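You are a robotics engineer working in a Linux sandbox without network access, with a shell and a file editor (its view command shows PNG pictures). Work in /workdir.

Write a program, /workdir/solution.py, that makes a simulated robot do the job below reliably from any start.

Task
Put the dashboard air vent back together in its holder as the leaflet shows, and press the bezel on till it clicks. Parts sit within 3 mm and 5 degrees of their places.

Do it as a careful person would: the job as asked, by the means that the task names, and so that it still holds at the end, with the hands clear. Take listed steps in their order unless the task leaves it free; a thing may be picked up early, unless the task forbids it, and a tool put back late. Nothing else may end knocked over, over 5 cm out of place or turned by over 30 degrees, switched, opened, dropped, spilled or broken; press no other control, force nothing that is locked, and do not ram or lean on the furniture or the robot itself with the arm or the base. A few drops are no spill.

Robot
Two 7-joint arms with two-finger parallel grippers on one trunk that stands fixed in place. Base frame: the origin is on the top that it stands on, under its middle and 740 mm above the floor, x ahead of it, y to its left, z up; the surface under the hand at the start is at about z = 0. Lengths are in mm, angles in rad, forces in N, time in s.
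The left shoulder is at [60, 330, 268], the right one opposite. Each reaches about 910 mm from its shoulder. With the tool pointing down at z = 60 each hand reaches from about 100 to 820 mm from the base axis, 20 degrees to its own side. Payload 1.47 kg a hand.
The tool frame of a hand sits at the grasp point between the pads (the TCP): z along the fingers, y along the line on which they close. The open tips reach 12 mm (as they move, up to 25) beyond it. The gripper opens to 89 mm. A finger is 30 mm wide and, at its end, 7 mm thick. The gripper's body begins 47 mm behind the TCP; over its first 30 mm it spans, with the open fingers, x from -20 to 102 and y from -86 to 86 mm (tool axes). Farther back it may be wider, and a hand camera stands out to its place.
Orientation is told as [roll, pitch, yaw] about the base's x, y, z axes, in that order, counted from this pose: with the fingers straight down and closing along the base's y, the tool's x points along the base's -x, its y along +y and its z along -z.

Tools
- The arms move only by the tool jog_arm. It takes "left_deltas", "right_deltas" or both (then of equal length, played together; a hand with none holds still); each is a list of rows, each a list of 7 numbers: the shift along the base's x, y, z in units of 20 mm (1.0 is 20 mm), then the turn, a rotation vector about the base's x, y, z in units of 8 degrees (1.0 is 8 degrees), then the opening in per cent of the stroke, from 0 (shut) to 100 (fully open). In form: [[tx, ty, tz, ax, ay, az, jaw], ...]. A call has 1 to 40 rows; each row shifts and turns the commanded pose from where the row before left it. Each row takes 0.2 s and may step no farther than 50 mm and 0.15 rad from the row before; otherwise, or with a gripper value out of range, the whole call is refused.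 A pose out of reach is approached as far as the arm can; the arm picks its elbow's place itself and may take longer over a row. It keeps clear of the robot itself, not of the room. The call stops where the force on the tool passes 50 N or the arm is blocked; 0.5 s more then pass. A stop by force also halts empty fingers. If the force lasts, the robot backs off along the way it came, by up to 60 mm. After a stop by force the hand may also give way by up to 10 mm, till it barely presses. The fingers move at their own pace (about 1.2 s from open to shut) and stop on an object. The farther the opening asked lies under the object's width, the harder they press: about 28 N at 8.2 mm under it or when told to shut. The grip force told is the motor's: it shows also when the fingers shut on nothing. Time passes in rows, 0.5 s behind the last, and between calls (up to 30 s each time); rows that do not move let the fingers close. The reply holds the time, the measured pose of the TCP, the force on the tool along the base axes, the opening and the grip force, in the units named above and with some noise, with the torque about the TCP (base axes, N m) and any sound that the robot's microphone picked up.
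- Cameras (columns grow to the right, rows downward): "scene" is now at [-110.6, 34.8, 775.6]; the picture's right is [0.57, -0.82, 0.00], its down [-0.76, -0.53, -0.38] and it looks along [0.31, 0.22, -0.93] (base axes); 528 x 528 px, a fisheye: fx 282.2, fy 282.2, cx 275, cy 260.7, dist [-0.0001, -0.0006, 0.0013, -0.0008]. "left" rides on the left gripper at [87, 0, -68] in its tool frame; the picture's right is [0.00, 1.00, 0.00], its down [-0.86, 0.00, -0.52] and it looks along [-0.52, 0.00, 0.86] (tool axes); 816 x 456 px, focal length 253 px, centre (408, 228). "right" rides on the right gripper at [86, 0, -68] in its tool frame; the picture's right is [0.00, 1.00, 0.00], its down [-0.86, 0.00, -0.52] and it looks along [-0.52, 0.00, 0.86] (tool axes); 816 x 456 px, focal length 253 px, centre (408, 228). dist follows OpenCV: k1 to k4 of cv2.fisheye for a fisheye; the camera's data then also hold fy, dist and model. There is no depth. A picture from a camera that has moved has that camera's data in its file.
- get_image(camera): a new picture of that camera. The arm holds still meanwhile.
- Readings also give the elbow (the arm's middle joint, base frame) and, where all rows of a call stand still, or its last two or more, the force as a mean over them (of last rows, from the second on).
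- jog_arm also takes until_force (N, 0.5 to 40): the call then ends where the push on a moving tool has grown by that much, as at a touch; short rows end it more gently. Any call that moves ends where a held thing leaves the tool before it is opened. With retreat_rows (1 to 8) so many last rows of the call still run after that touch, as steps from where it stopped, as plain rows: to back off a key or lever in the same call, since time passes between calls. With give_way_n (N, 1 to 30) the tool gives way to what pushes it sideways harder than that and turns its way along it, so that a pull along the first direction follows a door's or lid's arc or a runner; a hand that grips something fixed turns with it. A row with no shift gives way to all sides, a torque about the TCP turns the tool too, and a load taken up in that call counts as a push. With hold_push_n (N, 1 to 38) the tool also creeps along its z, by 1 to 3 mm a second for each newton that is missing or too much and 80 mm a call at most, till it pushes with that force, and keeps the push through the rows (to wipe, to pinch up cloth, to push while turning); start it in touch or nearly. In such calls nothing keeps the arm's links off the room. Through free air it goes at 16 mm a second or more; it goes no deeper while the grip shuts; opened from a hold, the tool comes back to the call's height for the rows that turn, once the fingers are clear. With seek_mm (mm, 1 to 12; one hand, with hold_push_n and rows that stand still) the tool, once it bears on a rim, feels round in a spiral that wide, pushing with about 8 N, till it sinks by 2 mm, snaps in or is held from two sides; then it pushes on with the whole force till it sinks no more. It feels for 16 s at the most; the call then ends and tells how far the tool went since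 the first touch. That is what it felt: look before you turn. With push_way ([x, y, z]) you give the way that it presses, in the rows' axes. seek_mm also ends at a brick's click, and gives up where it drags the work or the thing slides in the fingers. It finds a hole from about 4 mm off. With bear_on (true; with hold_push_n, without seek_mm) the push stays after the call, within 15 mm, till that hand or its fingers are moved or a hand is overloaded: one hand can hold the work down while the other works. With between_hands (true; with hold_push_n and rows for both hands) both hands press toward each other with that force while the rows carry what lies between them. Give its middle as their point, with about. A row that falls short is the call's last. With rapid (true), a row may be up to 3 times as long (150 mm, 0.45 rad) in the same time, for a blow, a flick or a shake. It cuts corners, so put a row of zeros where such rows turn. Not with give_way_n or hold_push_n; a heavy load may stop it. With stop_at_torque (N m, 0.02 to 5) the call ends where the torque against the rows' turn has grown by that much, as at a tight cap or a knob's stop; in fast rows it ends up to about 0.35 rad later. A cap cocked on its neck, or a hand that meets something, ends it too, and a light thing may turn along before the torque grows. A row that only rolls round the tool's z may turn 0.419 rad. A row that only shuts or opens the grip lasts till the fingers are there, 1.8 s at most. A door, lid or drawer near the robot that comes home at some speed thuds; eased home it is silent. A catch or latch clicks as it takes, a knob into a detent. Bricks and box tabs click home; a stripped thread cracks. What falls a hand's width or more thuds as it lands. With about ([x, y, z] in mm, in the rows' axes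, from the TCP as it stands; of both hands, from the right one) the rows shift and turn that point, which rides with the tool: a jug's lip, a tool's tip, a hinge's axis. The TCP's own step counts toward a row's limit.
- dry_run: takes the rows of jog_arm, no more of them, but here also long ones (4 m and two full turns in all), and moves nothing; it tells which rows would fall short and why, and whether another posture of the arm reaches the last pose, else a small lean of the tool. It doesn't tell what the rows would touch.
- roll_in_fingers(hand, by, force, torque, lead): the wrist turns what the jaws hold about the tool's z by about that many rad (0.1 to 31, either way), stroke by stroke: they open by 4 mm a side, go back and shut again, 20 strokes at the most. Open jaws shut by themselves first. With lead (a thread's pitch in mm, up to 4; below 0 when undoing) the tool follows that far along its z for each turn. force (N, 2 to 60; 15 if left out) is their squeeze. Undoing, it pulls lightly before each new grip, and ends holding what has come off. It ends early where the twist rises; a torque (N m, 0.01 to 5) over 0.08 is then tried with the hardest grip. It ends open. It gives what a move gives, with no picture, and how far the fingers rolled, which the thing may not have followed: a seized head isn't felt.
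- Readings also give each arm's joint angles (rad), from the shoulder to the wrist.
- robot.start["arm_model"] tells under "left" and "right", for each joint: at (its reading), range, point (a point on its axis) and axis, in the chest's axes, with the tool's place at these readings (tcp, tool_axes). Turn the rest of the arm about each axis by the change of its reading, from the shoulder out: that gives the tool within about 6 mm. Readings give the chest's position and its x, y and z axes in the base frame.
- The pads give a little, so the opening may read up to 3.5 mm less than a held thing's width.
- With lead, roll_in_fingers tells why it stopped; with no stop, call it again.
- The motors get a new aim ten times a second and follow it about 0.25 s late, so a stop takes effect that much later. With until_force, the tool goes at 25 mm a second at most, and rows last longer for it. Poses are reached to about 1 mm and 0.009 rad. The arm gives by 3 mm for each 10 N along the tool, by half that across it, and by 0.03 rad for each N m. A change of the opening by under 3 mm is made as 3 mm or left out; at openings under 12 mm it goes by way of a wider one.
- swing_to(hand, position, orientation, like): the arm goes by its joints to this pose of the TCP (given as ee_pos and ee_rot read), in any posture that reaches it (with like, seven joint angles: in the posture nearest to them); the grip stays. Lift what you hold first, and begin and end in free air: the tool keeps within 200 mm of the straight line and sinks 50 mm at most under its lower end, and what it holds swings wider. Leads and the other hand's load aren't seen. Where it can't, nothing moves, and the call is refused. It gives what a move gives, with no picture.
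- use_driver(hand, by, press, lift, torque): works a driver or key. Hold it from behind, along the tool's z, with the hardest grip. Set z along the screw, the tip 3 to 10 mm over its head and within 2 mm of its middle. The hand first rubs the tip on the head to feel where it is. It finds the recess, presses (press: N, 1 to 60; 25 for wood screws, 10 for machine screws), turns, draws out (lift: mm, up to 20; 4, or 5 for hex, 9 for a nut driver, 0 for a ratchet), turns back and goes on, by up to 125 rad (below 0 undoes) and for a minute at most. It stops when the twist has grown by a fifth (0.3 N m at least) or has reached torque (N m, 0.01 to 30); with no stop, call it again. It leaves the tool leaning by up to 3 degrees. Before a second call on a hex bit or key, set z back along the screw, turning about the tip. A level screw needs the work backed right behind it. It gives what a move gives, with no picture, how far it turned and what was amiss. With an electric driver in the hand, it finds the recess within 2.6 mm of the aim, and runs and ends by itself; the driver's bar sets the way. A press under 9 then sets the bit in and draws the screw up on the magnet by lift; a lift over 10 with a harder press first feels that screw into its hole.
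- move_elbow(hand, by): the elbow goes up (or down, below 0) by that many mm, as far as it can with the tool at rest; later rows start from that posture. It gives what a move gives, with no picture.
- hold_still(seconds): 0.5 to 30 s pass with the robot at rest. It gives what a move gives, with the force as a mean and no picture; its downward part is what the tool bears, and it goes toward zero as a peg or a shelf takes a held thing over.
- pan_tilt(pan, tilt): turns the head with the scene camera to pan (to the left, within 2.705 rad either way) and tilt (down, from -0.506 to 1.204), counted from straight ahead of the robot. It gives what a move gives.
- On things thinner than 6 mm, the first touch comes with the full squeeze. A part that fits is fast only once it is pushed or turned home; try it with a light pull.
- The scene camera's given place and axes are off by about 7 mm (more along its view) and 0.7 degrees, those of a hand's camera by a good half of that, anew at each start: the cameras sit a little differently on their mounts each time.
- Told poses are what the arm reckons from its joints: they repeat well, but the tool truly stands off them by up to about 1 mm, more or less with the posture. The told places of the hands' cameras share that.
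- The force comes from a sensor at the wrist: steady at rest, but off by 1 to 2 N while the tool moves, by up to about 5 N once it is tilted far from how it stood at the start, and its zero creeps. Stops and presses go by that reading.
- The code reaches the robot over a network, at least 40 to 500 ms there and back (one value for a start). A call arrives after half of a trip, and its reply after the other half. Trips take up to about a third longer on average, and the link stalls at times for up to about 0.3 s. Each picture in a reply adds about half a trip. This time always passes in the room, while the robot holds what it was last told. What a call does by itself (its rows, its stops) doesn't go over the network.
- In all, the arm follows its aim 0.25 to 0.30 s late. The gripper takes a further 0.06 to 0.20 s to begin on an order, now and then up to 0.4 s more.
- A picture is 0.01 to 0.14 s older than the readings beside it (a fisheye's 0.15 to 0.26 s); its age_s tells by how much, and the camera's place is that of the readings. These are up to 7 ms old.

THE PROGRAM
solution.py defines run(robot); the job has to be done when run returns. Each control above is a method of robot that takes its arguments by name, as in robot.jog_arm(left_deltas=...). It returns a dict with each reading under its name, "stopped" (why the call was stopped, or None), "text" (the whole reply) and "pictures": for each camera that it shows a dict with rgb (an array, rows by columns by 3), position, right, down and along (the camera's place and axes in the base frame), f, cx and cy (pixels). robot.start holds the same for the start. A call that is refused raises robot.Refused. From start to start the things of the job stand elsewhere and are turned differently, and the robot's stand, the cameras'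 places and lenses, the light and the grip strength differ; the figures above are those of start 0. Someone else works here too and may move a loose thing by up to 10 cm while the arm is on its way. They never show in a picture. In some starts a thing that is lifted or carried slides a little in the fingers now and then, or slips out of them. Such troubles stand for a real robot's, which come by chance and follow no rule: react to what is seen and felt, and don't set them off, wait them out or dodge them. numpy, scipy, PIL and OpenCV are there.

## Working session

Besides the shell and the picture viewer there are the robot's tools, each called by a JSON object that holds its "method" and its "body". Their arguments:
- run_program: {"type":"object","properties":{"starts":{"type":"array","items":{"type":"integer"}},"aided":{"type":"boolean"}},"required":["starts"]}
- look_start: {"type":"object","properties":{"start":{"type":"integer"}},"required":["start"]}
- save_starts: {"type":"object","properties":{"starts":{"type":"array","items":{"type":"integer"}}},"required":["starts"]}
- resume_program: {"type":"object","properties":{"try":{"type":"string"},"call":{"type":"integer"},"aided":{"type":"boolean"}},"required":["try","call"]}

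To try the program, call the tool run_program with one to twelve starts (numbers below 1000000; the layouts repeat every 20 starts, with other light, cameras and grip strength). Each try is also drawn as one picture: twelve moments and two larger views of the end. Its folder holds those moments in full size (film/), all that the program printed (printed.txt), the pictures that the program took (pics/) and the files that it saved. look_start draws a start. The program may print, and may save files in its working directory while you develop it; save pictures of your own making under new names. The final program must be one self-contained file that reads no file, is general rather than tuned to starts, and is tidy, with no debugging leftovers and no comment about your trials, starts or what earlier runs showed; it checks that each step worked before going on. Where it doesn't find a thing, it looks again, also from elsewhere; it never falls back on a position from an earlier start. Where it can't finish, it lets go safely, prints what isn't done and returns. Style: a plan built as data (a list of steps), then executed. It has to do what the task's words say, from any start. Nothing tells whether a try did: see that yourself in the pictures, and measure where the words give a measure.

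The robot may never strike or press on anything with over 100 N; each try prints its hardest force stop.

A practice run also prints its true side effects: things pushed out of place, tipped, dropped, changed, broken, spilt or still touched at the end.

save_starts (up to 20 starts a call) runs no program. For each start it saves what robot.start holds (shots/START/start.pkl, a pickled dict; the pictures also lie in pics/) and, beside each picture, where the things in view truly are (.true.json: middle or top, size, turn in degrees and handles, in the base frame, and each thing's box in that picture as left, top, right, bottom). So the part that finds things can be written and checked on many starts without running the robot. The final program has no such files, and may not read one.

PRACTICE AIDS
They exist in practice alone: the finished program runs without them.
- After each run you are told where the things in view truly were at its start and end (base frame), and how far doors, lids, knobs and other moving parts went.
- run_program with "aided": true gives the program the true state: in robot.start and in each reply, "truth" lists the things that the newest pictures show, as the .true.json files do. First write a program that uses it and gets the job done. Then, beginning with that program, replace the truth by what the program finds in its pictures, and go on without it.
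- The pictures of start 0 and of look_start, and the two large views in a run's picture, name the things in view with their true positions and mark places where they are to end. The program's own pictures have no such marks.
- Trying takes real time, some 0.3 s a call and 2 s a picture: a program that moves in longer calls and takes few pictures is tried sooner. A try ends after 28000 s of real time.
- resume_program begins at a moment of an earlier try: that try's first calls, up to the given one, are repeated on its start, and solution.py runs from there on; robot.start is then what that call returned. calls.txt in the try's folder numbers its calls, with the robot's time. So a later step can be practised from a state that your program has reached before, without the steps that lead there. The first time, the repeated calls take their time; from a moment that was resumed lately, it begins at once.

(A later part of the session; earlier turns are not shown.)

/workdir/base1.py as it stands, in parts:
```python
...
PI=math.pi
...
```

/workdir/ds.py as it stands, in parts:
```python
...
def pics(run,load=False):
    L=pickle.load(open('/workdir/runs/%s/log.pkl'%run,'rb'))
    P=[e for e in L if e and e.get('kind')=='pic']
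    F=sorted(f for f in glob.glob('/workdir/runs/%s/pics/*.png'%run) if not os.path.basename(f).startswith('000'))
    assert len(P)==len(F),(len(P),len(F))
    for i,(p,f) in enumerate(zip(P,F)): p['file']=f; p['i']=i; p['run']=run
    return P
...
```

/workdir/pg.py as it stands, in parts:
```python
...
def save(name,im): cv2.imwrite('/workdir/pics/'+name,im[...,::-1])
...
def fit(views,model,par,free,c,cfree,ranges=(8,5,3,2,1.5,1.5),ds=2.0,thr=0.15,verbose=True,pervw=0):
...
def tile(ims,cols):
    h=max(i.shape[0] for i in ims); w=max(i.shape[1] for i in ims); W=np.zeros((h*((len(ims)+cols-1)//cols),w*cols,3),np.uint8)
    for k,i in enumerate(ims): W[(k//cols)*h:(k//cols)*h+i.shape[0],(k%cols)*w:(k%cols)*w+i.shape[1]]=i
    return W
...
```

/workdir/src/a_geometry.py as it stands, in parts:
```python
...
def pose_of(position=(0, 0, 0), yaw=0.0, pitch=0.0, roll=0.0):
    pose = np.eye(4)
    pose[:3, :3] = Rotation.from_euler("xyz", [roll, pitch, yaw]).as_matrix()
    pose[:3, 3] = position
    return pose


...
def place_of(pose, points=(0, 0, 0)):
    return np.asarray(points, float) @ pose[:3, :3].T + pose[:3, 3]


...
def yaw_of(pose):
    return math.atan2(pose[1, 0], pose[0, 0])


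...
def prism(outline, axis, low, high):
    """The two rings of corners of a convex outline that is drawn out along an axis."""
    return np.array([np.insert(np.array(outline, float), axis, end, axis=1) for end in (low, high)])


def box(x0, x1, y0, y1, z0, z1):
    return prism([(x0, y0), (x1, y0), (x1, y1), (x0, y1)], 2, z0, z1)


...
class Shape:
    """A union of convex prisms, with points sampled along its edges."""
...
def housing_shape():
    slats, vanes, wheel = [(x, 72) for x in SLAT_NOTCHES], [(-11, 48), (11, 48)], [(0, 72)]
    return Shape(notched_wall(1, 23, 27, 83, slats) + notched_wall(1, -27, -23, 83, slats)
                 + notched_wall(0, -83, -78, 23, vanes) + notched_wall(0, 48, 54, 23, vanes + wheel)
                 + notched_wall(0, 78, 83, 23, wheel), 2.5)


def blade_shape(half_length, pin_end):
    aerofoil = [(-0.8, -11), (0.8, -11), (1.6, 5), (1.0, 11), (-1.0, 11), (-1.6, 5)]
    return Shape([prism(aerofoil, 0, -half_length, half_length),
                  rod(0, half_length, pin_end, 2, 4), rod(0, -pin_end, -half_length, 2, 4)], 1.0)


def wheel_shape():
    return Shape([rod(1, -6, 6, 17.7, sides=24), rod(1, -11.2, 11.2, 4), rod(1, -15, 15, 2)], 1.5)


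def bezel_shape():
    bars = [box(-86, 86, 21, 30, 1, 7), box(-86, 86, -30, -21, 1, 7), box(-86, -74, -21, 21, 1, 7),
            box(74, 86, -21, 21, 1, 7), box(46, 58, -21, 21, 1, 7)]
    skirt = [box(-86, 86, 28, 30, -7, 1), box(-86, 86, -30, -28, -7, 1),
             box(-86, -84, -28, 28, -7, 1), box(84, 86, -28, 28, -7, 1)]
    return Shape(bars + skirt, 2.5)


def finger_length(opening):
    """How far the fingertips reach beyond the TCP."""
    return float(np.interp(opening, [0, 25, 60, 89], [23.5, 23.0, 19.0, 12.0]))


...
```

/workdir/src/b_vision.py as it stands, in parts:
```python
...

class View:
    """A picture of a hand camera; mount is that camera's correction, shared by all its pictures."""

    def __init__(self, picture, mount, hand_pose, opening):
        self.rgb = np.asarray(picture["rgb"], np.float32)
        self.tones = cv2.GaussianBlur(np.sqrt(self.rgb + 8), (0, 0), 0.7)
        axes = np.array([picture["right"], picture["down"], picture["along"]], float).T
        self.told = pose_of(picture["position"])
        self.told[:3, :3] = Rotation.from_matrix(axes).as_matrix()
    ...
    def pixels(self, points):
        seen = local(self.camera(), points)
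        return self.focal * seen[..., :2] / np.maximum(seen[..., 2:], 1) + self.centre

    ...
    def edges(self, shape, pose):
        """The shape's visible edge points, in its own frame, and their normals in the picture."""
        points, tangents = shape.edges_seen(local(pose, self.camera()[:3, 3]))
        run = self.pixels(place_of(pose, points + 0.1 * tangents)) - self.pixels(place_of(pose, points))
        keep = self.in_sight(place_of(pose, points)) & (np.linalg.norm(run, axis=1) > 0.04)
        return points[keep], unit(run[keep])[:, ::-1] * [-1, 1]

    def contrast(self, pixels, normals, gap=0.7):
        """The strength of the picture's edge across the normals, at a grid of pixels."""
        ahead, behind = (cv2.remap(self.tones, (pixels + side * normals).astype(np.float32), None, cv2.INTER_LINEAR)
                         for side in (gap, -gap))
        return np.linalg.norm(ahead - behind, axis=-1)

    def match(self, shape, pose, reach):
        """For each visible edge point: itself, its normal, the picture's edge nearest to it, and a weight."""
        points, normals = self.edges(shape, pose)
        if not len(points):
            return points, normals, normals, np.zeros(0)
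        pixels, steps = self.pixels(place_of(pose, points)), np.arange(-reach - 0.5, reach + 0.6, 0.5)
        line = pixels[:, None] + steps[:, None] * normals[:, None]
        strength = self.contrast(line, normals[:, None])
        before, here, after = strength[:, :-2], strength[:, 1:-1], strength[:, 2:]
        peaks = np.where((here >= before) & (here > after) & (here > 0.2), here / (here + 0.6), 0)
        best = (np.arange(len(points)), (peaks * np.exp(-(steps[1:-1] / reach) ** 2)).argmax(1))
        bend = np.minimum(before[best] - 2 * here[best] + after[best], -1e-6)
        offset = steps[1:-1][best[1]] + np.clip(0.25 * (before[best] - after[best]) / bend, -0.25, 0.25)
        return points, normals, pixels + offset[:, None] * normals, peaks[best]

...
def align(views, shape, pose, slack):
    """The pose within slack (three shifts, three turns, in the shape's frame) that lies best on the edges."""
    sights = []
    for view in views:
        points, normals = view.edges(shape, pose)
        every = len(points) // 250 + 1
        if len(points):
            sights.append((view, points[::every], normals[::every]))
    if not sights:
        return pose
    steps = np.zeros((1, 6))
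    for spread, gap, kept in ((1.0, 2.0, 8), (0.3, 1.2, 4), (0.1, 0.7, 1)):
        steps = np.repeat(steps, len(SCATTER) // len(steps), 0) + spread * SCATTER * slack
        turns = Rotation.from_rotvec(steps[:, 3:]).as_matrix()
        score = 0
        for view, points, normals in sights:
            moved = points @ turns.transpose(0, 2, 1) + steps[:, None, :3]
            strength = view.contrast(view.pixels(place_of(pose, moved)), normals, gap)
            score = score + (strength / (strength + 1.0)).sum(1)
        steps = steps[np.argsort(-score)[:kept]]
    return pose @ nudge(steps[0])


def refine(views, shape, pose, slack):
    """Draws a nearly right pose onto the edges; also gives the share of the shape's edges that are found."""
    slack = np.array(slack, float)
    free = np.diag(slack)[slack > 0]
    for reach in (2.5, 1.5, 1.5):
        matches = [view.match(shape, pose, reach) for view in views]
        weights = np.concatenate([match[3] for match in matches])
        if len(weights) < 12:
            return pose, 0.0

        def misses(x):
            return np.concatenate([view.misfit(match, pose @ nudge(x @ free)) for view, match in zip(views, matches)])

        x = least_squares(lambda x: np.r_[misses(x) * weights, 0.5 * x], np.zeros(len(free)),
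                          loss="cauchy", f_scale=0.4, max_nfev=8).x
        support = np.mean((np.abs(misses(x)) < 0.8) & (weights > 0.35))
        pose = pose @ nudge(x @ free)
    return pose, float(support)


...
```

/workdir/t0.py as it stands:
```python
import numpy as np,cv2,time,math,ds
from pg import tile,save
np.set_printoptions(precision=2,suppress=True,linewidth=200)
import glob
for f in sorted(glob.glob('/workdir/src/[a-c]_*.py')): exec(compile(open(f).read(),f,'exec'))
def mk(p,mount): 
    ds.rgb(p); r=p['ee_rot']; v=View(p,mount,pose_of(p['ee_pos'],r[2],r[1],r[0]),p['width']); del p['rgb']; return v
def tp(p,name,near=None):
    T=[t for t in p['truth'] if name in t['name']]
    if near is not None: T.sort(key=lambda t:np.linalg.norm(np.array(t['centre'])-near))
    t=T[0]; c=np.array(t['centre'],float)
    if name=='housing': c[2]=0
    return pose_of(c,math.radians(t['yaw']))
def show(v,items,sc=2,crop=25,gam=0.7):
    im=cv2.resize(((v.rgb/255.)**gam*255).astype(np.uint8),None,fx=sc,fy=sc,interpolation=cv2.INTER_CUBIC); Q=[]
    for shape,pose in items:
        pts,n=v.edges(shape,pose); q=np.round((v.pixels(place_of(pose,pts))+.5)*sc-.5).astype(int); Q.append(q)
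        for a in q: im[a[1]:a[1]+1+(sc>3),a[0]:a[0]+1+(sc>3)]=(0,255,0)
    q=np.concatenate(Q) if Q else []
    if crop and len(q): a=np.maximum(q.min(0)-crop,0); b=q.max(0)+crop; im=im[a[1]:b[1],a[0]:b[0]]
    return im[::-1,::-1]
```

```bash
cd /workdir; cat > t3.py <<'E'
from t0 import *
import pickle,sys
M=pickle.load(open('mounts.pkl','rb'))
S=dict(housing=housing_shape(),slat=blade_shape(22.2,26),vane=blade_shape(62,66),wheel=wheel_shape(),bezel=bezel_shape())
Z=dict(slat=15,vane=15,wheel=22,bezel=11)
name=sys.argv[1]; ims=[]; E=[]; rng=np.random.default_rng(0)
for r in ds.RUNS[1:]:
    P=ds.pics(r)
    for a,b in zip(P,P[1:]):
        if a['tag']!='over '+name or b['tag']!='hover '+name: continue
        T=tp(a,name,a['ee_pos']-[0,0,110])
        if np.linalg.norm(T[:2,3]-b['ee_pos'][:2])>5: continue
        if name=='wheel': T=T@pose_of(yaw=PI/2)
        T[2,3]=Z[name]; out=[]
        for p in (a,b):
            v=mk(p,M[r,p['hand']]); pose,s=fit([v],S[name],T@pose_of((*rng.uniform(-3,3,2),0),rng.uniform(-.04,.04)),(5,5,0,0,0,.07))
            d=np.linalg.inv(T)@pose; out+=[d[0,3],d[1,3],yaw_of(d)*57.3,s]
            if p is b and len(ims)<8 and r not in [i[0] for i in ims]: ims.append((r,show(v,[(S[name],pose)],dict(slat=6,vane=3,wheel=6,bezel=2)[name])))
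        E.append(out)
        if name!='slat' or abs(out[0]-out[4])>.6: print(r,a['i'],np.array(out))
E=np.array(E); print('mean',E.mean(0),'\nsd',E.std(0),'\nmin',E.min(0),'\nmax',E.max(0),'\nover-hover',(E[:,:3]-E[:,4:7]).mean(0),(E[:,:3]-E[:,4:7]).std(0))
save(name+'.png',tile([i[1] for i in ims],8))
E
for n in slat vane wheel bezel; do echo $n; python3 t3.py $n; done; python3 - <<'E'
import cv2,numpy as np
ims=[cv2.imread('/workdir/pics/%s.png'%n) for n in('slat','vane','wheel')]
w=max(i.shape[1] for i in ims)
cv2.imwrite('/workdir/pics/a.png',np.vstack([np.pad(i,((0,0),(0,w-i.shape[1]),(0,0))) for i in ims]))
E
```

```text
slat
013_start1 18 [-0.22  1.39 -0.33  0.85 -1.2   1.24 -0.54  0.77]
013_start1 46 [-0.59  1.25 -0.43  0.86 -1.25  1.2  -0.08  0.73]
013_start3 21 [-0.08  0.42 -0.32  0.8  -0.69  0.25 -0.46  0.78]
013_start3 41 [-1.75  0.89 -0.14  0.89 -0.89  0.44  0.03  0.63]
013_start8 28 [ 1.3   0.45 -0.65  0.79  0.13  0.44 -0.55  0.75]
013_start8 40 [ 0.91  0.83 -0.78  0.85  0.06  0.96 -0.68  0.79]
013_start8 45 [ 1.2  -0.02 -0.59  0.81  0.43  0.11 -0.55  0.76]
013_start10 23 [ 0.97 -0.2   0.39  0.88 -0.09 -0.4   0.4   0.73]
013_start10 32 [ 0.7  -0.05  0.56  0.91 -0.09 -0.07  0.19  0.74]
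013_start16 32 [ 0.78  1.43 -0.03  0.84 -0.43  1.38 -0.01  0.71]
013_start16 44 [ 0.78  1.19  0.36  0.88 -0.07  0.93  0.5   0.74]
013_start16 56 [ 0.71  0.61  0.05  0.74 -0.02  0.7   0.86  0.7 ]
013_start16 61 [ 0.89  0.79  0.34  0.85 -0.03  0.67  0.4   0.8 ]
013_start16 66 [1.09 0.7  0.24 0.72 0.02 0.8  0.43 0.79]
013_start17 28 [ 1.24 -0.53  0.34  0.87  0.61 -0.47  0.25  0.74]
013_start17 37 [ 0.56 -0.22  0.12  0.84 -0.16 -0.38  0.26  0.76]
013_start17 41 [ 0.67 -2.18  0.41  0.81 -0.17 -2.27  0.32  0.71]
013_start19 32 [ 2.23 -0.02  0.12  0.87  1.02  0.26 -0.12  0.65]
013_start19 44 [ 1.81  0.24 -0.05  0.84  0.51  0.27 -0.39  0.66]
mean [ 0.17  0.4  -0.07  0.83 -0.23  0.33 -0.09  0.74] 
sd [0.88 0.71 0.35 0.05 0.55 0.67 0.4  0.04] 
min [-1.75 -2.18 -0.9   0.72 -1.37 -2.27 -0.86  0.63] 
max [2.23 1.76 0.56 0.94 1.02 1.51 0.86 0.8 ] 
over-hover [0.4  0.07 0.01] [0.52 0.22 0.3 ]
vane
013_start1 4 [0.42 0.2  0.27 0.83 0.79 0.01 0.3  0.73]
013_start1 9 [0.43 0.4  0.26 0.75 0.65 0.32 0.37 0.7 ]
013_start3 4 [-0.17 -0.19 -0.49  0.81  0.02  0.15 -0.39  0.71]
013_start3 9 [ 0.73 -0.39 -0.38  0.78  0.93 -0.04 -0.48  0.56]
013_start5 4 [-0.63  1.06 -0.34  0.78 -0.35  1.34 -0.35  0.66]
013_start5 9 [-0.08  0.75 -0.21  0.79 -0.19  1.02 -0.26  0.67]
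013_start8 4 [0.06 0.55 0.14 0.68 0.04 0.17 0.5  0.64]
013_start8 9 [-0.39  0.19  0.18  0.85  0.23  0.02  0.32  0.6 ]
013_start10 4 [-1.2   0.34 -0.07  0.85 -0.53  0.06 -0.18  0.66]
013_start10 9 [-1.01  0.38 -0.21  0.93 -0.94 -0.04 -0.09  0.65]
013_start16 4 [-0.58 -2.13  0.32  0.93 -1.52 -0.93  0.58  0.64]
013_start17 4 [-0.09  0.53 -0.01  0.9   0.5   0.5   0.2   0.67]
013_start17 9 [0.45 0.47 0.13 0.81 0.01 0.53 0.13 0.6 ]
013_start19 4 [ 0.52 -0.82 -0.11  0.94 -0.15 -1.01  0.2   0.65]
013_start19 16 [-0.7  -1.09 -0.03  0.71 -0.19 -1.13  0.19  0.68]
mean [-0.15  0.02 -0.04  0.82 -0.05  0.06  0.07  0.65] 
sd [0.57 0.8  0.25 0.08 0.63 0.66 0.33 0.04] 
min [-1.2  -2.13 -0.49  0.68 -1.52 -1.13 -0.48  0.56] 
max [0.73 1.06 0.32 0.94 0.93 1.34 0.58 0.73] 
over-hover [-0.1  -0.05 -0.11] [0.46 0.39 0.14]
wheel
013_start1 53 [ 0.11 -0.86  0.32  0.88 -0.06 -0.93  0.46  0.87]
013_start3 48 [-0.02  0.46  0.09  0.9  -0.43  0.05 -0.58  0.71]
013_start5 50 [ 1.14  0.42  0.18  0.88  0.98  0.35 -0.18  0.88]
013_start8 52 [-0.27 -0.24  0.15  0.93 -0.52  0.06  0.4   0.86]
013_start10 49 [ 1.53  0.74 -0.47  0.85  1.19  0.48 -0.3   0.8 ]
013_start16 72 [ 1.3  -0.38 -0.14  0.95  0.85 -0.25 -0.06  0.81]
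013_start17 48 [ 0.39 -0.29  0.52  0.89  0.23 -0.1   0.05  0.83]
013_start19 67 [ 0.03  0.72 -0.19  0.91 -0.04  0.76 -0.12  0.89]
mean [ 0.53  0.07  0.06  0.9   0.27  0.05 -0.04  0.83] 
sd [0.65 0.55 0.29 0.03 0.61 0.48 0.32 0.06] 
min [-0.27 -0.86 -0.47  0.85 -0.52 -0.93 -0.58  0.71] 
max [1.53 0.74 0.52 0.95 1.19 0.76 0.46 0.89] 
over-hover [0.25 0.02 0.1 ] [0.13 0.22 0.33]
bezel
013_start1 60 [-0.33  0.77  0.37  0.75  0.05  1.3   0.25  0.69]
013_start3 54 [-0.86  0.06 -0.15  0.67 -0.15  0.27 -0.27  0.66]
013_start5 57 [-0.59  1.14 -0.16  0.66 -2.47  1.45 -0.28  0.63]
013_start8 59 [-1.06  1.12  0.46  0.67 -0.15  1.15  0.57  0.58]
013_start10 56 [-2.88  1.25 -0.05  0.69 -0.96  1.45 -0.14  0.71]
013_start16 79 [-1.84  0.18  0.3   0.74 -0.72 -0.39  0.27  0.69]
013_start17 55 [ 0.07 -0.24  0.03  0.7   0.24  0.07  0.02  0.73]
013_start19 74 [-1.23 -0.47  0.09  0.63 -0.89 -0.67 -0.08  0.59]
mean [-1.09  0.48  0.11  0.69 -0.63  0.58  0.04  0.66] 
sd [0.87 0.63 0.22 0.04 0.81 0.81 0.28 0.05] 
min [-2.88 -0.47 -0.16  0.63 -2.47 -0.67 -0.28  0.58] 
max [0.07 1.25 0.46 0.75 0.24 1.45 0.57 0.73] 
over-hover [-0.46 -0.1   0.07] [1.02 0.32 0.09]
```

View /workdir/pics/a.png

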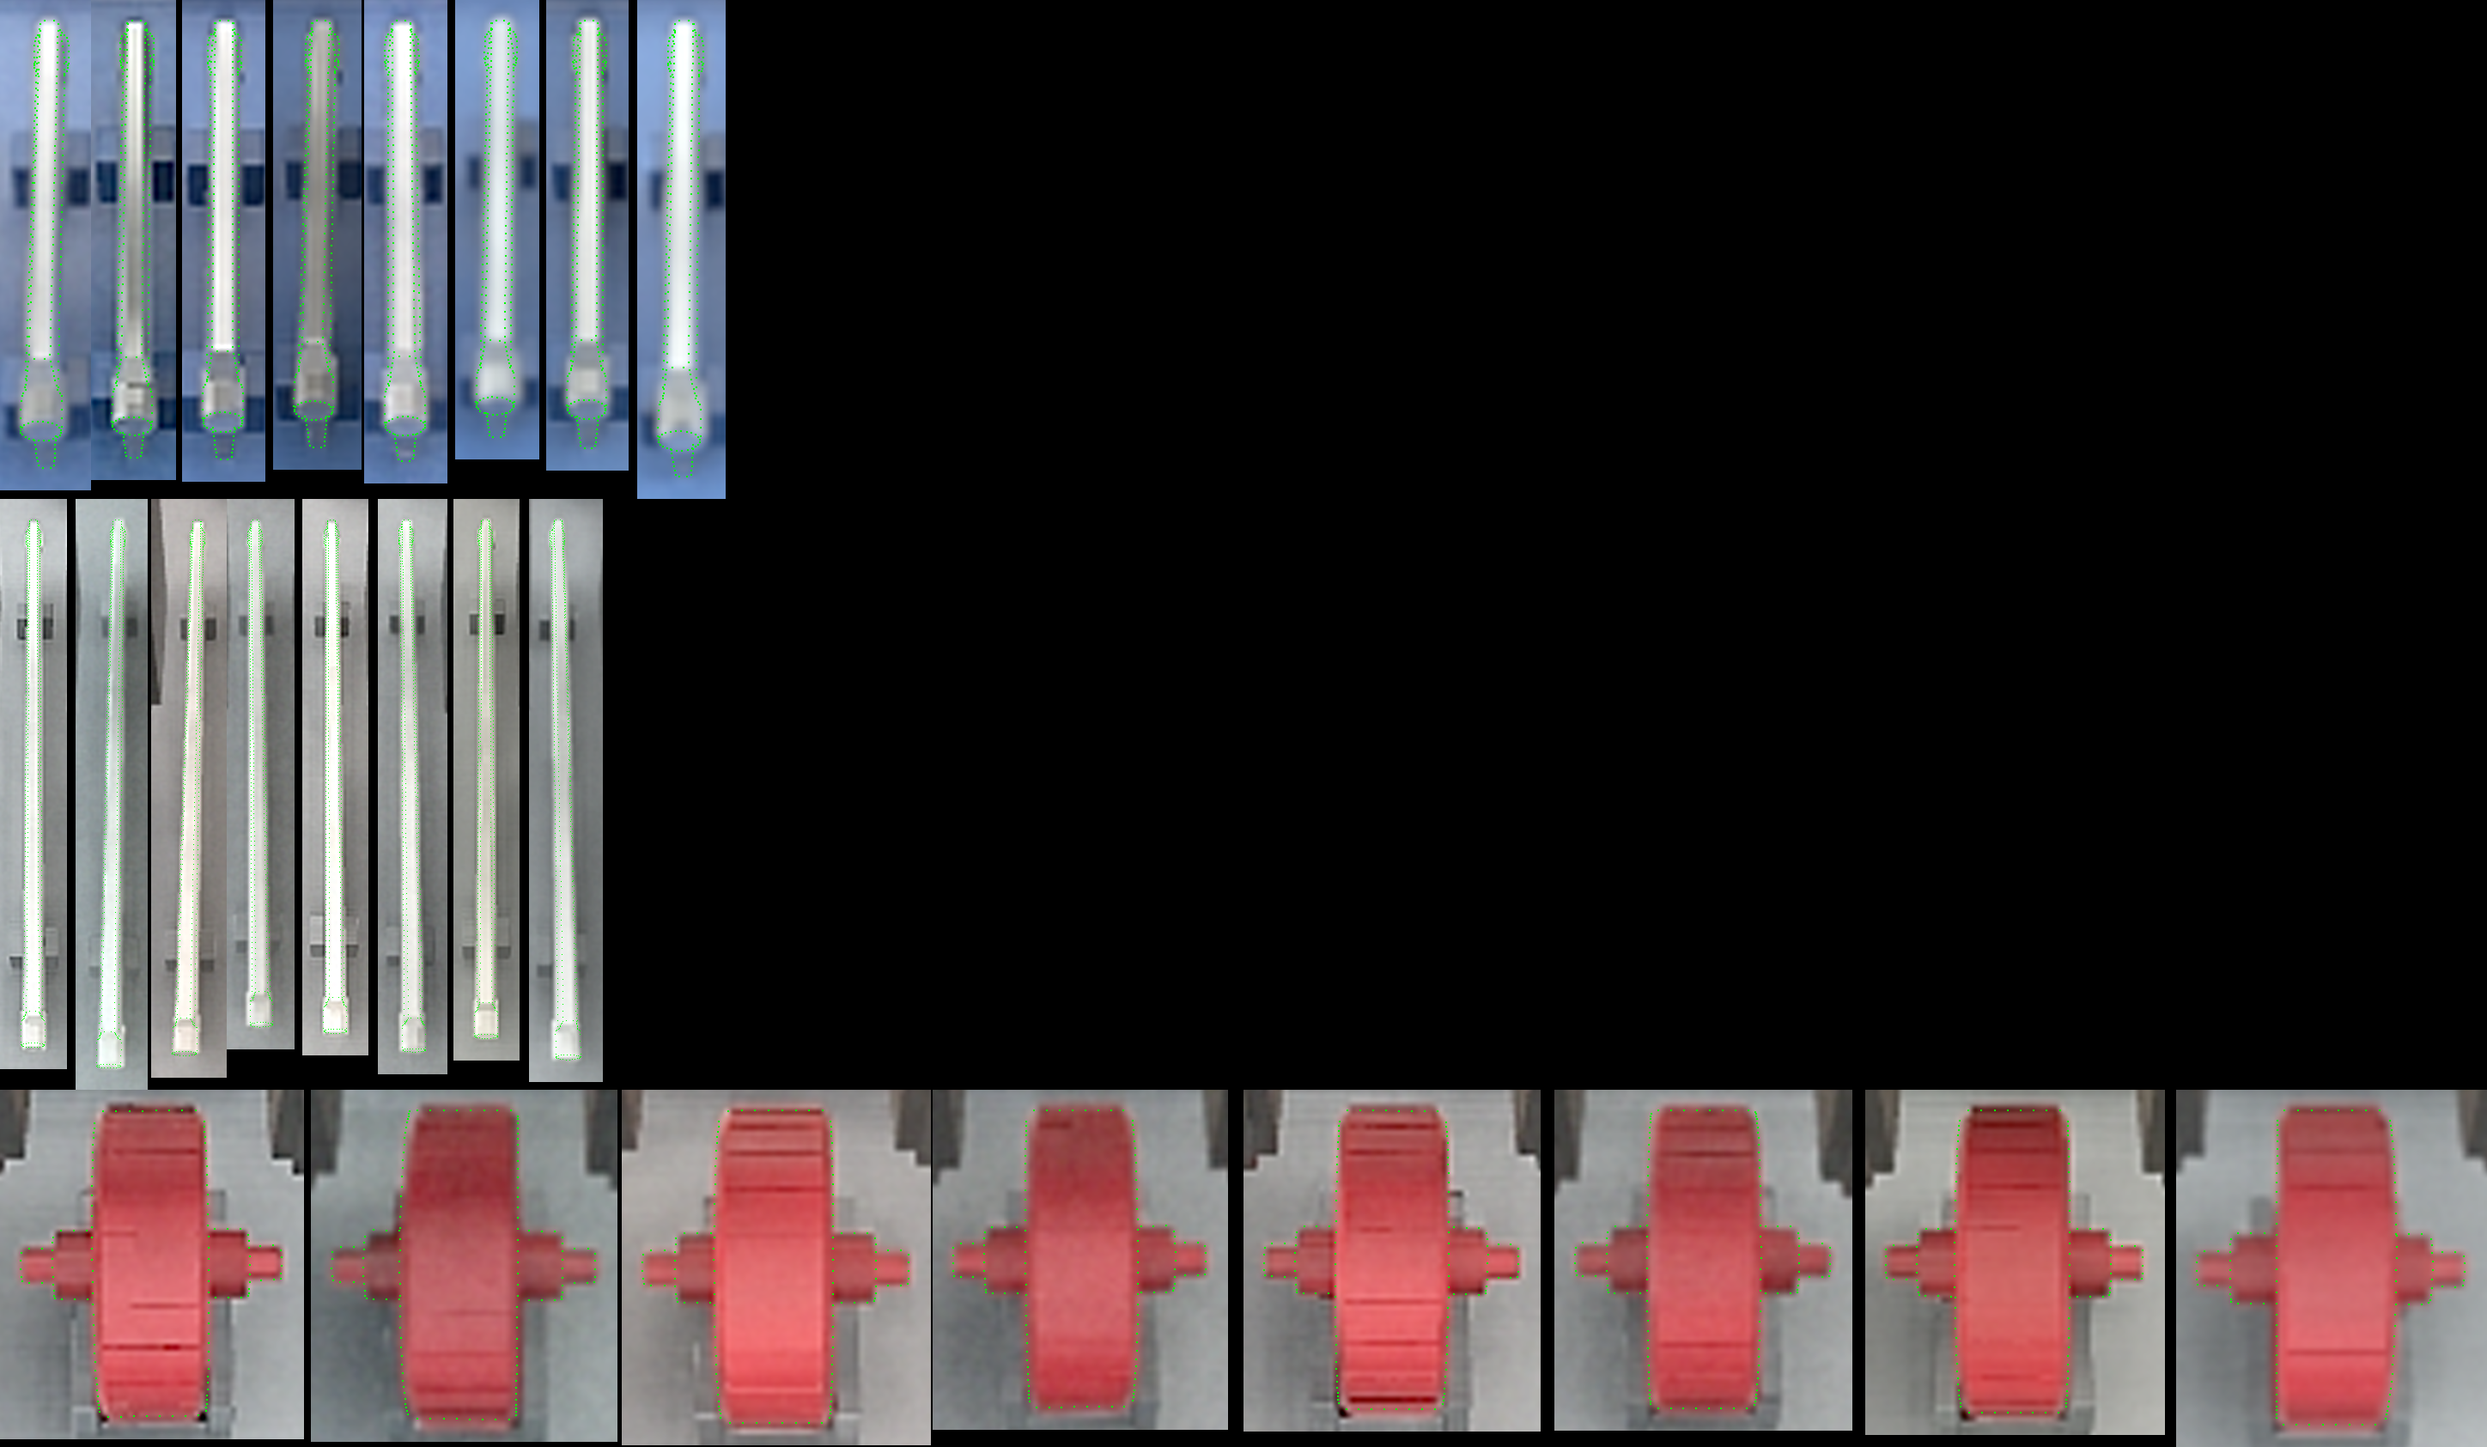

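```bash
cd /workdir; cat > z3.py <<'E'
from t0 import *
import pickle
M=pickle.load(open('mounts.pkl','rb')); B=bezel_shape(); H=housing_shape(); ims=[]
for r,tag in (('013_start5','hover wheel'),('013_start1','hover wheel'),('013_start1','end'),):
    p=[p for p in ds.pics(r) if p['tag']==tag][-1]; v=mk(p,M[r,'right']); T=tp(p,'bezel')
    pose,s=fit([v],B,T,(2,2,1,0,0,.02)); print((pose-T)[:3,3],s)
    ims.append(show(v,[(B,pose)],4,gam=0.5))
save('a.png',tile(ims,1))
E
python3 z3.py
```

```text
[ 1.36  0.33 -0.33] 0.8888888888888888
[ 0.35  0.03 -0.74] 0.8910891089108911
[ 0.52 -0.58 -1.02] 0.8047445255474452
```

View /workdir/pics/a.png

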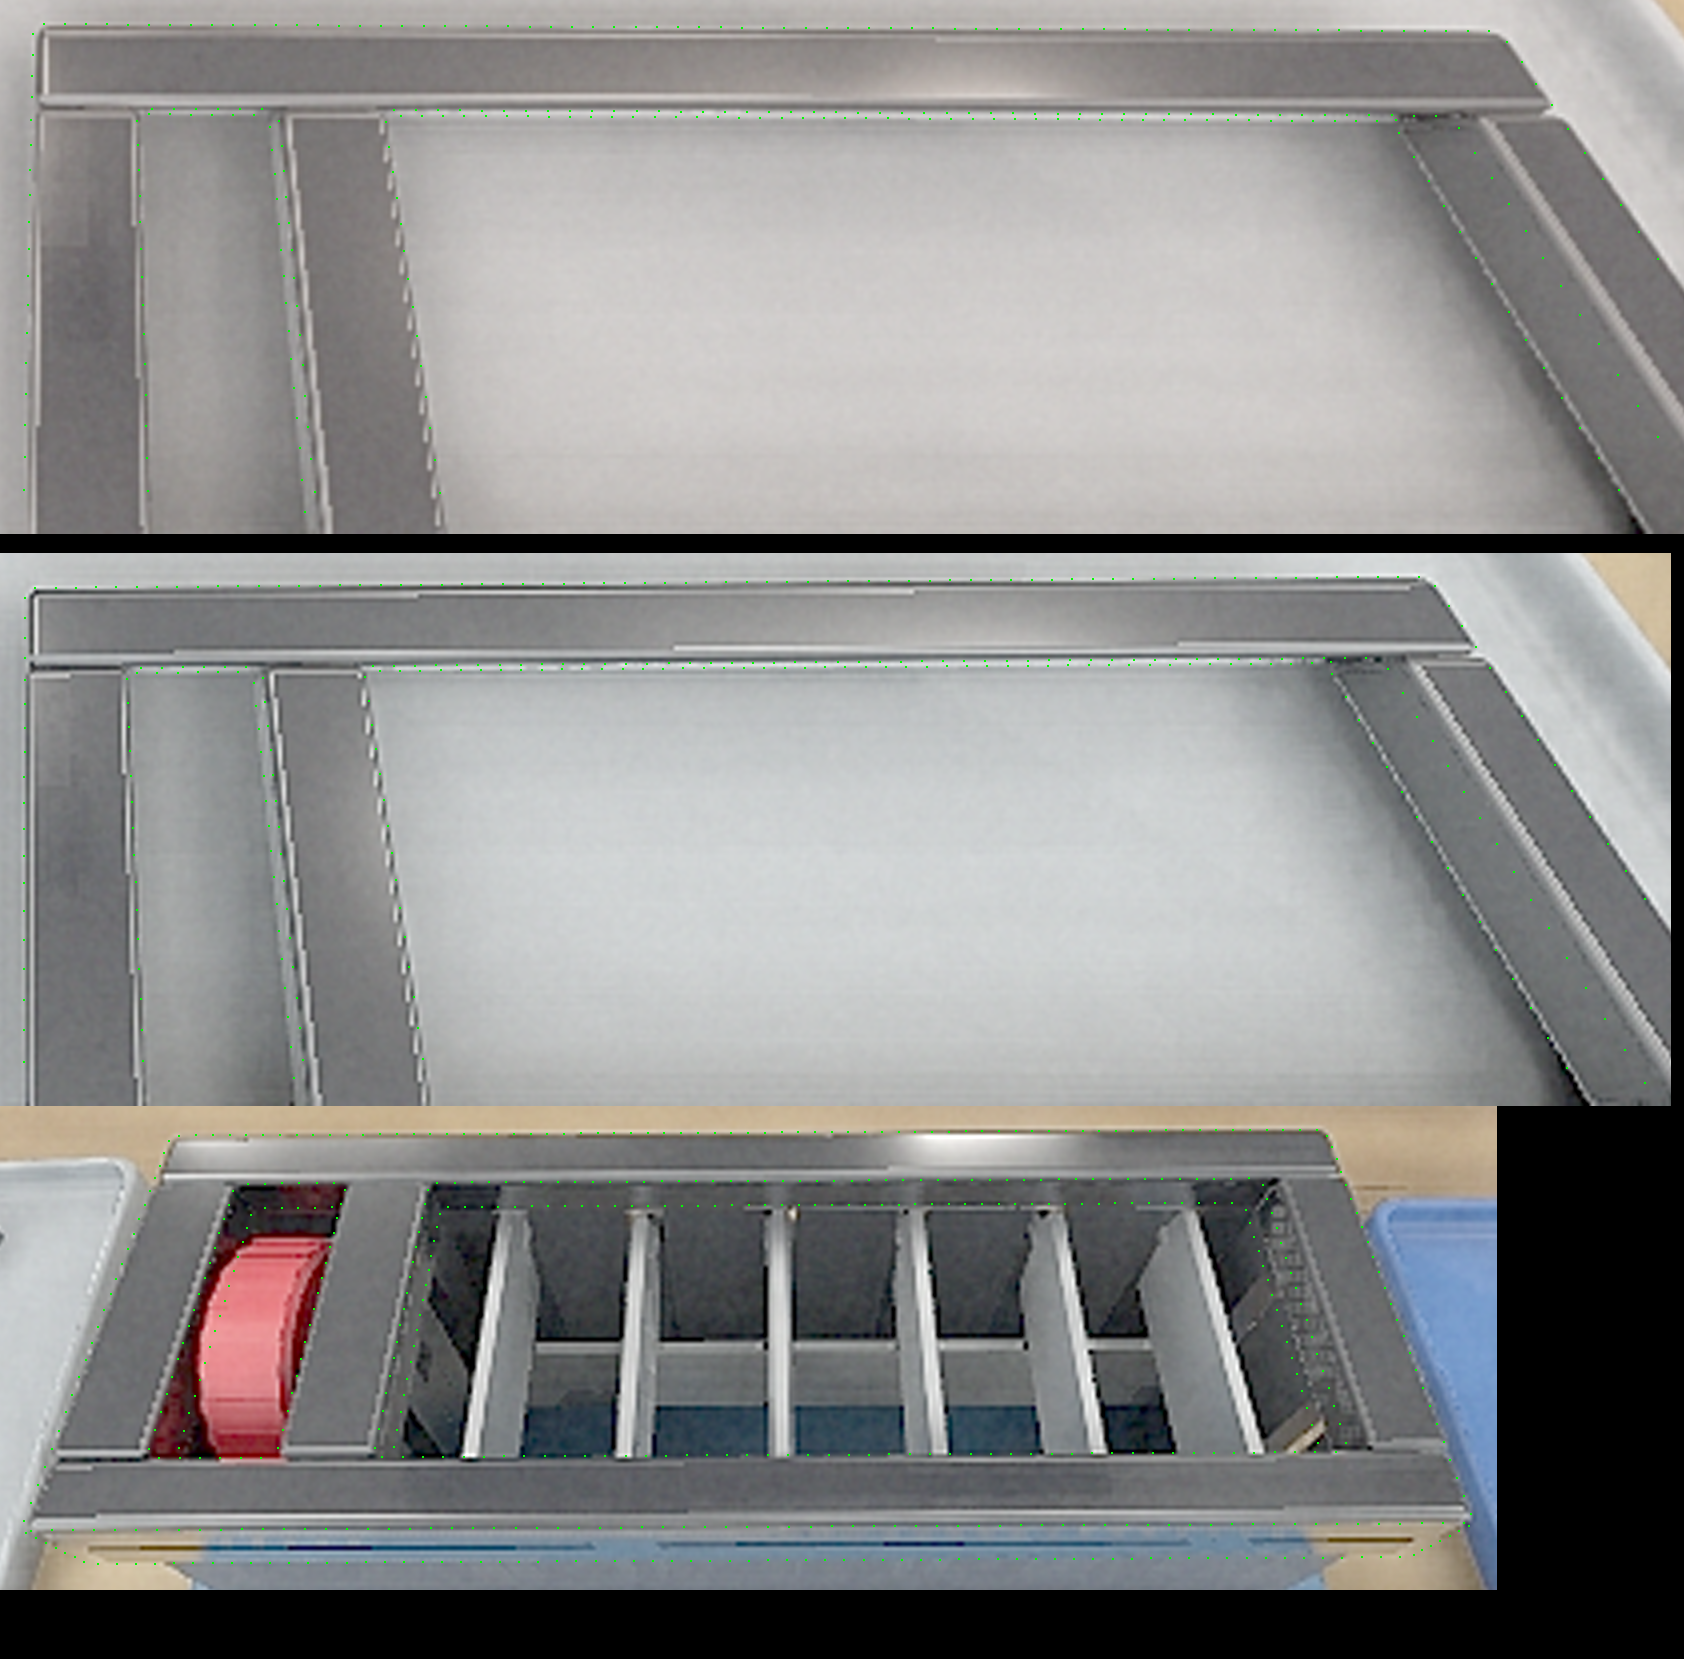

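```bash
cd /workdir; cat > z4.py <<'E'
from t0 import *
import pickle
M=pickle.load(open('mounts.pkl','rb'))
def shape(q):
    def bar(axis,lo,hi,a,b,z0):
        c=q['c']; t=q['top']
        return prism([(a+c,z0),(b-c,z0),(b,z0+c),(b,t-c),(b-c,t),(a+c,t),(a,t-c),(a,z0+c)],axis,lo,hi)
    L,W,I,z=q['L'],q['W'],q['I'],q['z']
    s=[bar(0,-L+.5,L-.5,I,W,z),bar(0,-L+.5,L-.5,-W,-I,z),bar(1,-I,I,-L,-q['e0'],z),bar(1,-I,I,q['e1'],L,z),bar(1,-I,I,q['c0'],q['c1'],z)]
    w=q['w']; l=q['l']; b=q['b']
    s+=[box(-l,l,w-2,w,b,z),box(-l,l,-w,2-w,b,z),box(-l,2-l,2-w,w-2,b,z),box(l-2,l,2-w,w-2,b,z)]
    return Shape(s,4)
q=dict(c=1,top=7,L=86,W=30,I=21,z=1,e0=74,e1=74,c0=46,c1=58,w=30,l=86,b=-7)
V=[]
for r in ('013_start1','013_start5','013_start8','013_start17'):
    P=ds.pics(r)
    for tag in ('hover wheel','hover vane','hover bezel','lifted bezel','over wheel'):
        p=[p for p in P if p['tag']==tag][0]; v=mk(p,M[r,'right']); T=tp(p,'bezel')
        if tag[0]!='l': T[2,3]=11
        V.append([v,T,tag])
def score(q,refit=False):
    S=shape(q); tot=0;n=0
    for e in V:
        v,T,tag=e
        if refit: e[1]=T=fit([v],S,T,(2,2,1.5,0,0,.01))[0]
        pts,nn=v.edges(S,T); st=v.contrast(v.pixels(place_of(T,pts))[None],nn[None]); tot+=(st/(st+2)).sum(); n+=len(pts)
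    return tot/n
for it in range(3):
    best=score(q,True)
    for k in q:
        if k=='top': continue
        for d in ([-2,-1,-.4,.4,1,2] if k!='c' else [-.4,-.2,.2,.4]):
            if k=='c' and q[k]+d<0.1: continue
            q2=dict(q); q2[k]=q[k]+d; s=score(q2)
            if s>best: best=s; qb=q2
        if 'qb' in dir(): q=qb
    print(round(best,3),{k:round(v,2) for k,v in q.items()})
print([(e[2],e[1][2,3].round(1)) for e in V])
E
time python3 z4.py
```

```text
0.422 {'c': 1, 'top': 7, 'L': 86, 'W': 30, 'I': 21, 'z': 0.6, 'e0': 73.6, 'e1': 75, 'c0': 45.6, 'c1': 58.4, 'w': 29.6, 'l': 86, 'b': -6.6}
0.433 {'c': 0.8, 'top': 7, 'L': 86, 'W': 30, 'I': 21, 'z': 0.2, 'e0': 74.6, 'e1': 75, 'c0': 45.6, 'c1': 58.4, 'w': 29.6, 'l': 86, 'b': -6.2}
0.441 {'c': 0.6, 'top': 7, 'L': 86, 'W': 30, 'I': 21, 'z': -0.2, 'e0': 74.6, 'e1': 73, 'c0': 45.6, 'c1': 58.4, 'w': 29.6, 'l': 86, 'b': -6.2}
[('hover wheel', np.float64(10.7)), ('hover vane', np.float64(10.1)), ('hover bezel', np.float64(10.7)), ('lifted bezel', np.float64(41.3)), ('over wheel', np.float64(11.7)), ('hover wheel', np.float64(11.0)), ('hover vane', np.float64(12.1)), ('hover bezel', np.float64(9.7)), ('lifted bezel', np.float64(40.8)), ('over wheel', np.float64(12.3)), ('hover wheel', np.float64(11.2)), ('hover vane', np.float64(10.8)), ('hover bezel', np.float64(9.8)), ('lifted bezel', np.float64(42.1)), ('over wheel', np.float64(11.5)), ('hover wheel', np.float64(10.4)), ('hover vane', np.float64(12.9)), ('hover bezel', np.float64(10.9)), ('lifted bezel', np.float64(40.7)), ('over wheel', np.float64(11.1))]
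real	0m13.676s
user	0m13.746s
sys	0m0.520s
```

```bash
cd /workdir; python3 - <<'E'
s=open('src/a_geometry.py').read()
a=s.index('def bezel_shape'); b=s.index('def finger_length')
s=s[:a]+'''def bezel_shape():
    def bar(axis, half_length, a, b):
        return prism([(a, 0), (b, 0), (b, 6), (b - 1, 7), (a + 1, 7), (a, 6)], axis, -half_length, half_length)

    bars = [bar(0, 85.3, 21, 30), bar(0, 85.3, -30, -21), bar(1, 21, -86, -74), bar(1, 21, 74, 86), bar(1, 21, 46, 58)]
    skirt = [box(-86, 86, 28, 30, -6.5, 0), box(-86, 86, -30, -28, -6.5, 0),
             box(-86, -84, -28, 28, -6.5, 0), box(84, 86, -28, 28, -6.5, 0)]
    return Shape(bars + skirt, 2.5)


'''+s[b:]
s=s.replace("17.7, sides=24","18.1, sides=24")
open('src/a_geometry.py','w').write(s)
s=open('src/b_vision.py').read()
s=s.replace("here / (here + 0.6)","here / (here + K1)").replace("(strength + 1.0)","(strength + K2)").replace("weights > 0.35","weights > 0.33 / (0.33 + K1)").replace("class View:","import os; K1 = float(os.environ.get('K1', 0.6)); K2 = float(os.environ.get('K2', 1))\nclass View:")
open('src/b_vision.py','w').write(s)
E
for k in "0.6 1" "2 3" "6 8"; do set -- $k; for n in bezel slat vane; do echo "== $k $n"; K1=$1 K2=$2 python3 t3.py $n | tail -5; done; done
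```

```text
== 0.6 1 bezel
mean [-0.69  0.43  0.04  0.69 -0.41  0.36  0.02  0.74] 
sd [0.71 0.63 0.26 0.03 0.71 0.71 0.31 0.06] 
min [-1.79 -0.46 -0.28  0.63 -1.81 -0.86 -0.44  0.68] 
max [0.21 1.2  0.44 0.74 0.33 1.11 0.58 0.84] 
over-hover [-0.28  0.06  0.02] [0.26 0.27 0.13]
== 0.6 1 slat
mean [ 0.17  0.4  -0.07  0.83 -0.23  0.33 -0.09  0.74] 
sd [0.88 0.71 0.35 0.05 0.55 0.67 0.4  0.04] 
min [-1.75 -2.18 -0.9   0.72 -1.37 -2.27 -0.86  0.63] 
max [2.23 1.76 0.56 0.94 1.02 1.51 0.86 0.8 ] 
over-hover [0.4  0.07 0.01] [0.52 0.22 0.3 ]
== 0.6 1 vane
mean [-0.15  0.02 -0.04  0.82 -0.05  0.06  0.07  0.65] 
sd [0.57 0.8  0.25 0.08 0.63 0.66 0.33 0.04] 
min [-1.2  -2.13 -0.49  0.68 -1.52 -1.13 -0.48  0.56] 
max [0.73 1.06 0.32 0.94 0.93 1.34 0.58 0.73] 
over-hover [-0.1  -0.05 -0.11] [0.46 0.39 0.14]
== 2 3 bezel
mean [-0.71  0.39  0.02  0.68 -0.41  0.38  0.02  0.73] 
sd [0.77 0.63 0.24 0.02 0.72 0.71 0.32 0.06] 
min [-2.06 -0.51 -0.32  0.64 -1.81 -0.83 -0.45  0.67] 
max [0.23 1.19 0.41 0.71 0.35 1.14 0.58 0.85] 
over-hover [-0.31  0.02  0.01] [0.32 0.27 0.12]
== 2 3 slat
mean [ 0.16  0.4  -0.04  0.83 -0.21  0.36 -0.05  0.73] 
sd [0.86 0.72 0.33 0.04 0.56 0.67 0.36 0.04] 
min [-1.59 -2.18 -0.83  0.72 -1.37 -2.24 -0.78  0.64] 
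max [2.13 1.75 0.55 0.92 1.06 1.53 0.63 0.8 ] 
over-hover [0.37 0.05 0.01] [0.46 0.22 0.28]
== 2 3 vane
mean [ 0.11  0.01 -0.04  0.82 -0.    0.08  0.06  0.65] 
sd [0.97 0.8  0.24 0.07 0.64 0.66 0.31 0.05] 
min [-1.16 -2.16 -0.49  0.68 -1.55 -1.11 -0.49  0.57] 
max [3.06 1.04 0.3  0.94 0.91 1.34 0.58 0.73] 
over-hover [ 0.11 -0.07 -0.1 ] [1.28 0.39 0.13]
== 6 8 bezel
mean [-0.69  0.26 -0.08  0.65 -0.26  0.4   0.02  0.72] 
sd [0.74 0.64 0.27 0.03 0.73 0.73 0.32 0.06] 
min [-1.94 -0.69 -0.51  0.61 -1.8  -0.8  -0.47  0.65] 
max [0.21 1.04 0.33 0.7  0.35 1.21 0.6  0.83] 
over-hover [-0.43 -0.14 -0.1 ] [0.43 0.28 0.14]
== 6 8 slat
mean [ 0.2   0.41 -0.01  0.83 -0.15  0.39  0.05  0.72] 
sd [0.76 0.71 0.31 0.04 0.58 0.67 0.3  0.05] 
min [-1.42 -2.17 -0.73  0.7  -1.34 -2.17 -0.64  0.58] 
max [2.05 1.75 0.56 0.91 1.17 1.62 0.64 0.81] 
over-hover [ 0.35  0.02 -0.06] [0.35 0.22 0.24]
== 6 8 vane
mean [-0.11 -0.01 -0.04  0.82 -0.01  0.06  0.06  0.65] 
sd [0.57 0.79 0.24 0.08 0.64 0.66 0.31 0.05] 
min [-1.14 -2.17 -0.49  0.69 -1.59 -1.1  -0.44  0.55] 
max [0.71 1.   0.33 0.95 0.87 1.32 0.59 0.73] 
over-hover [-0.1  -0.08 -0.1 ] [0.54 0.38 0.12]
```

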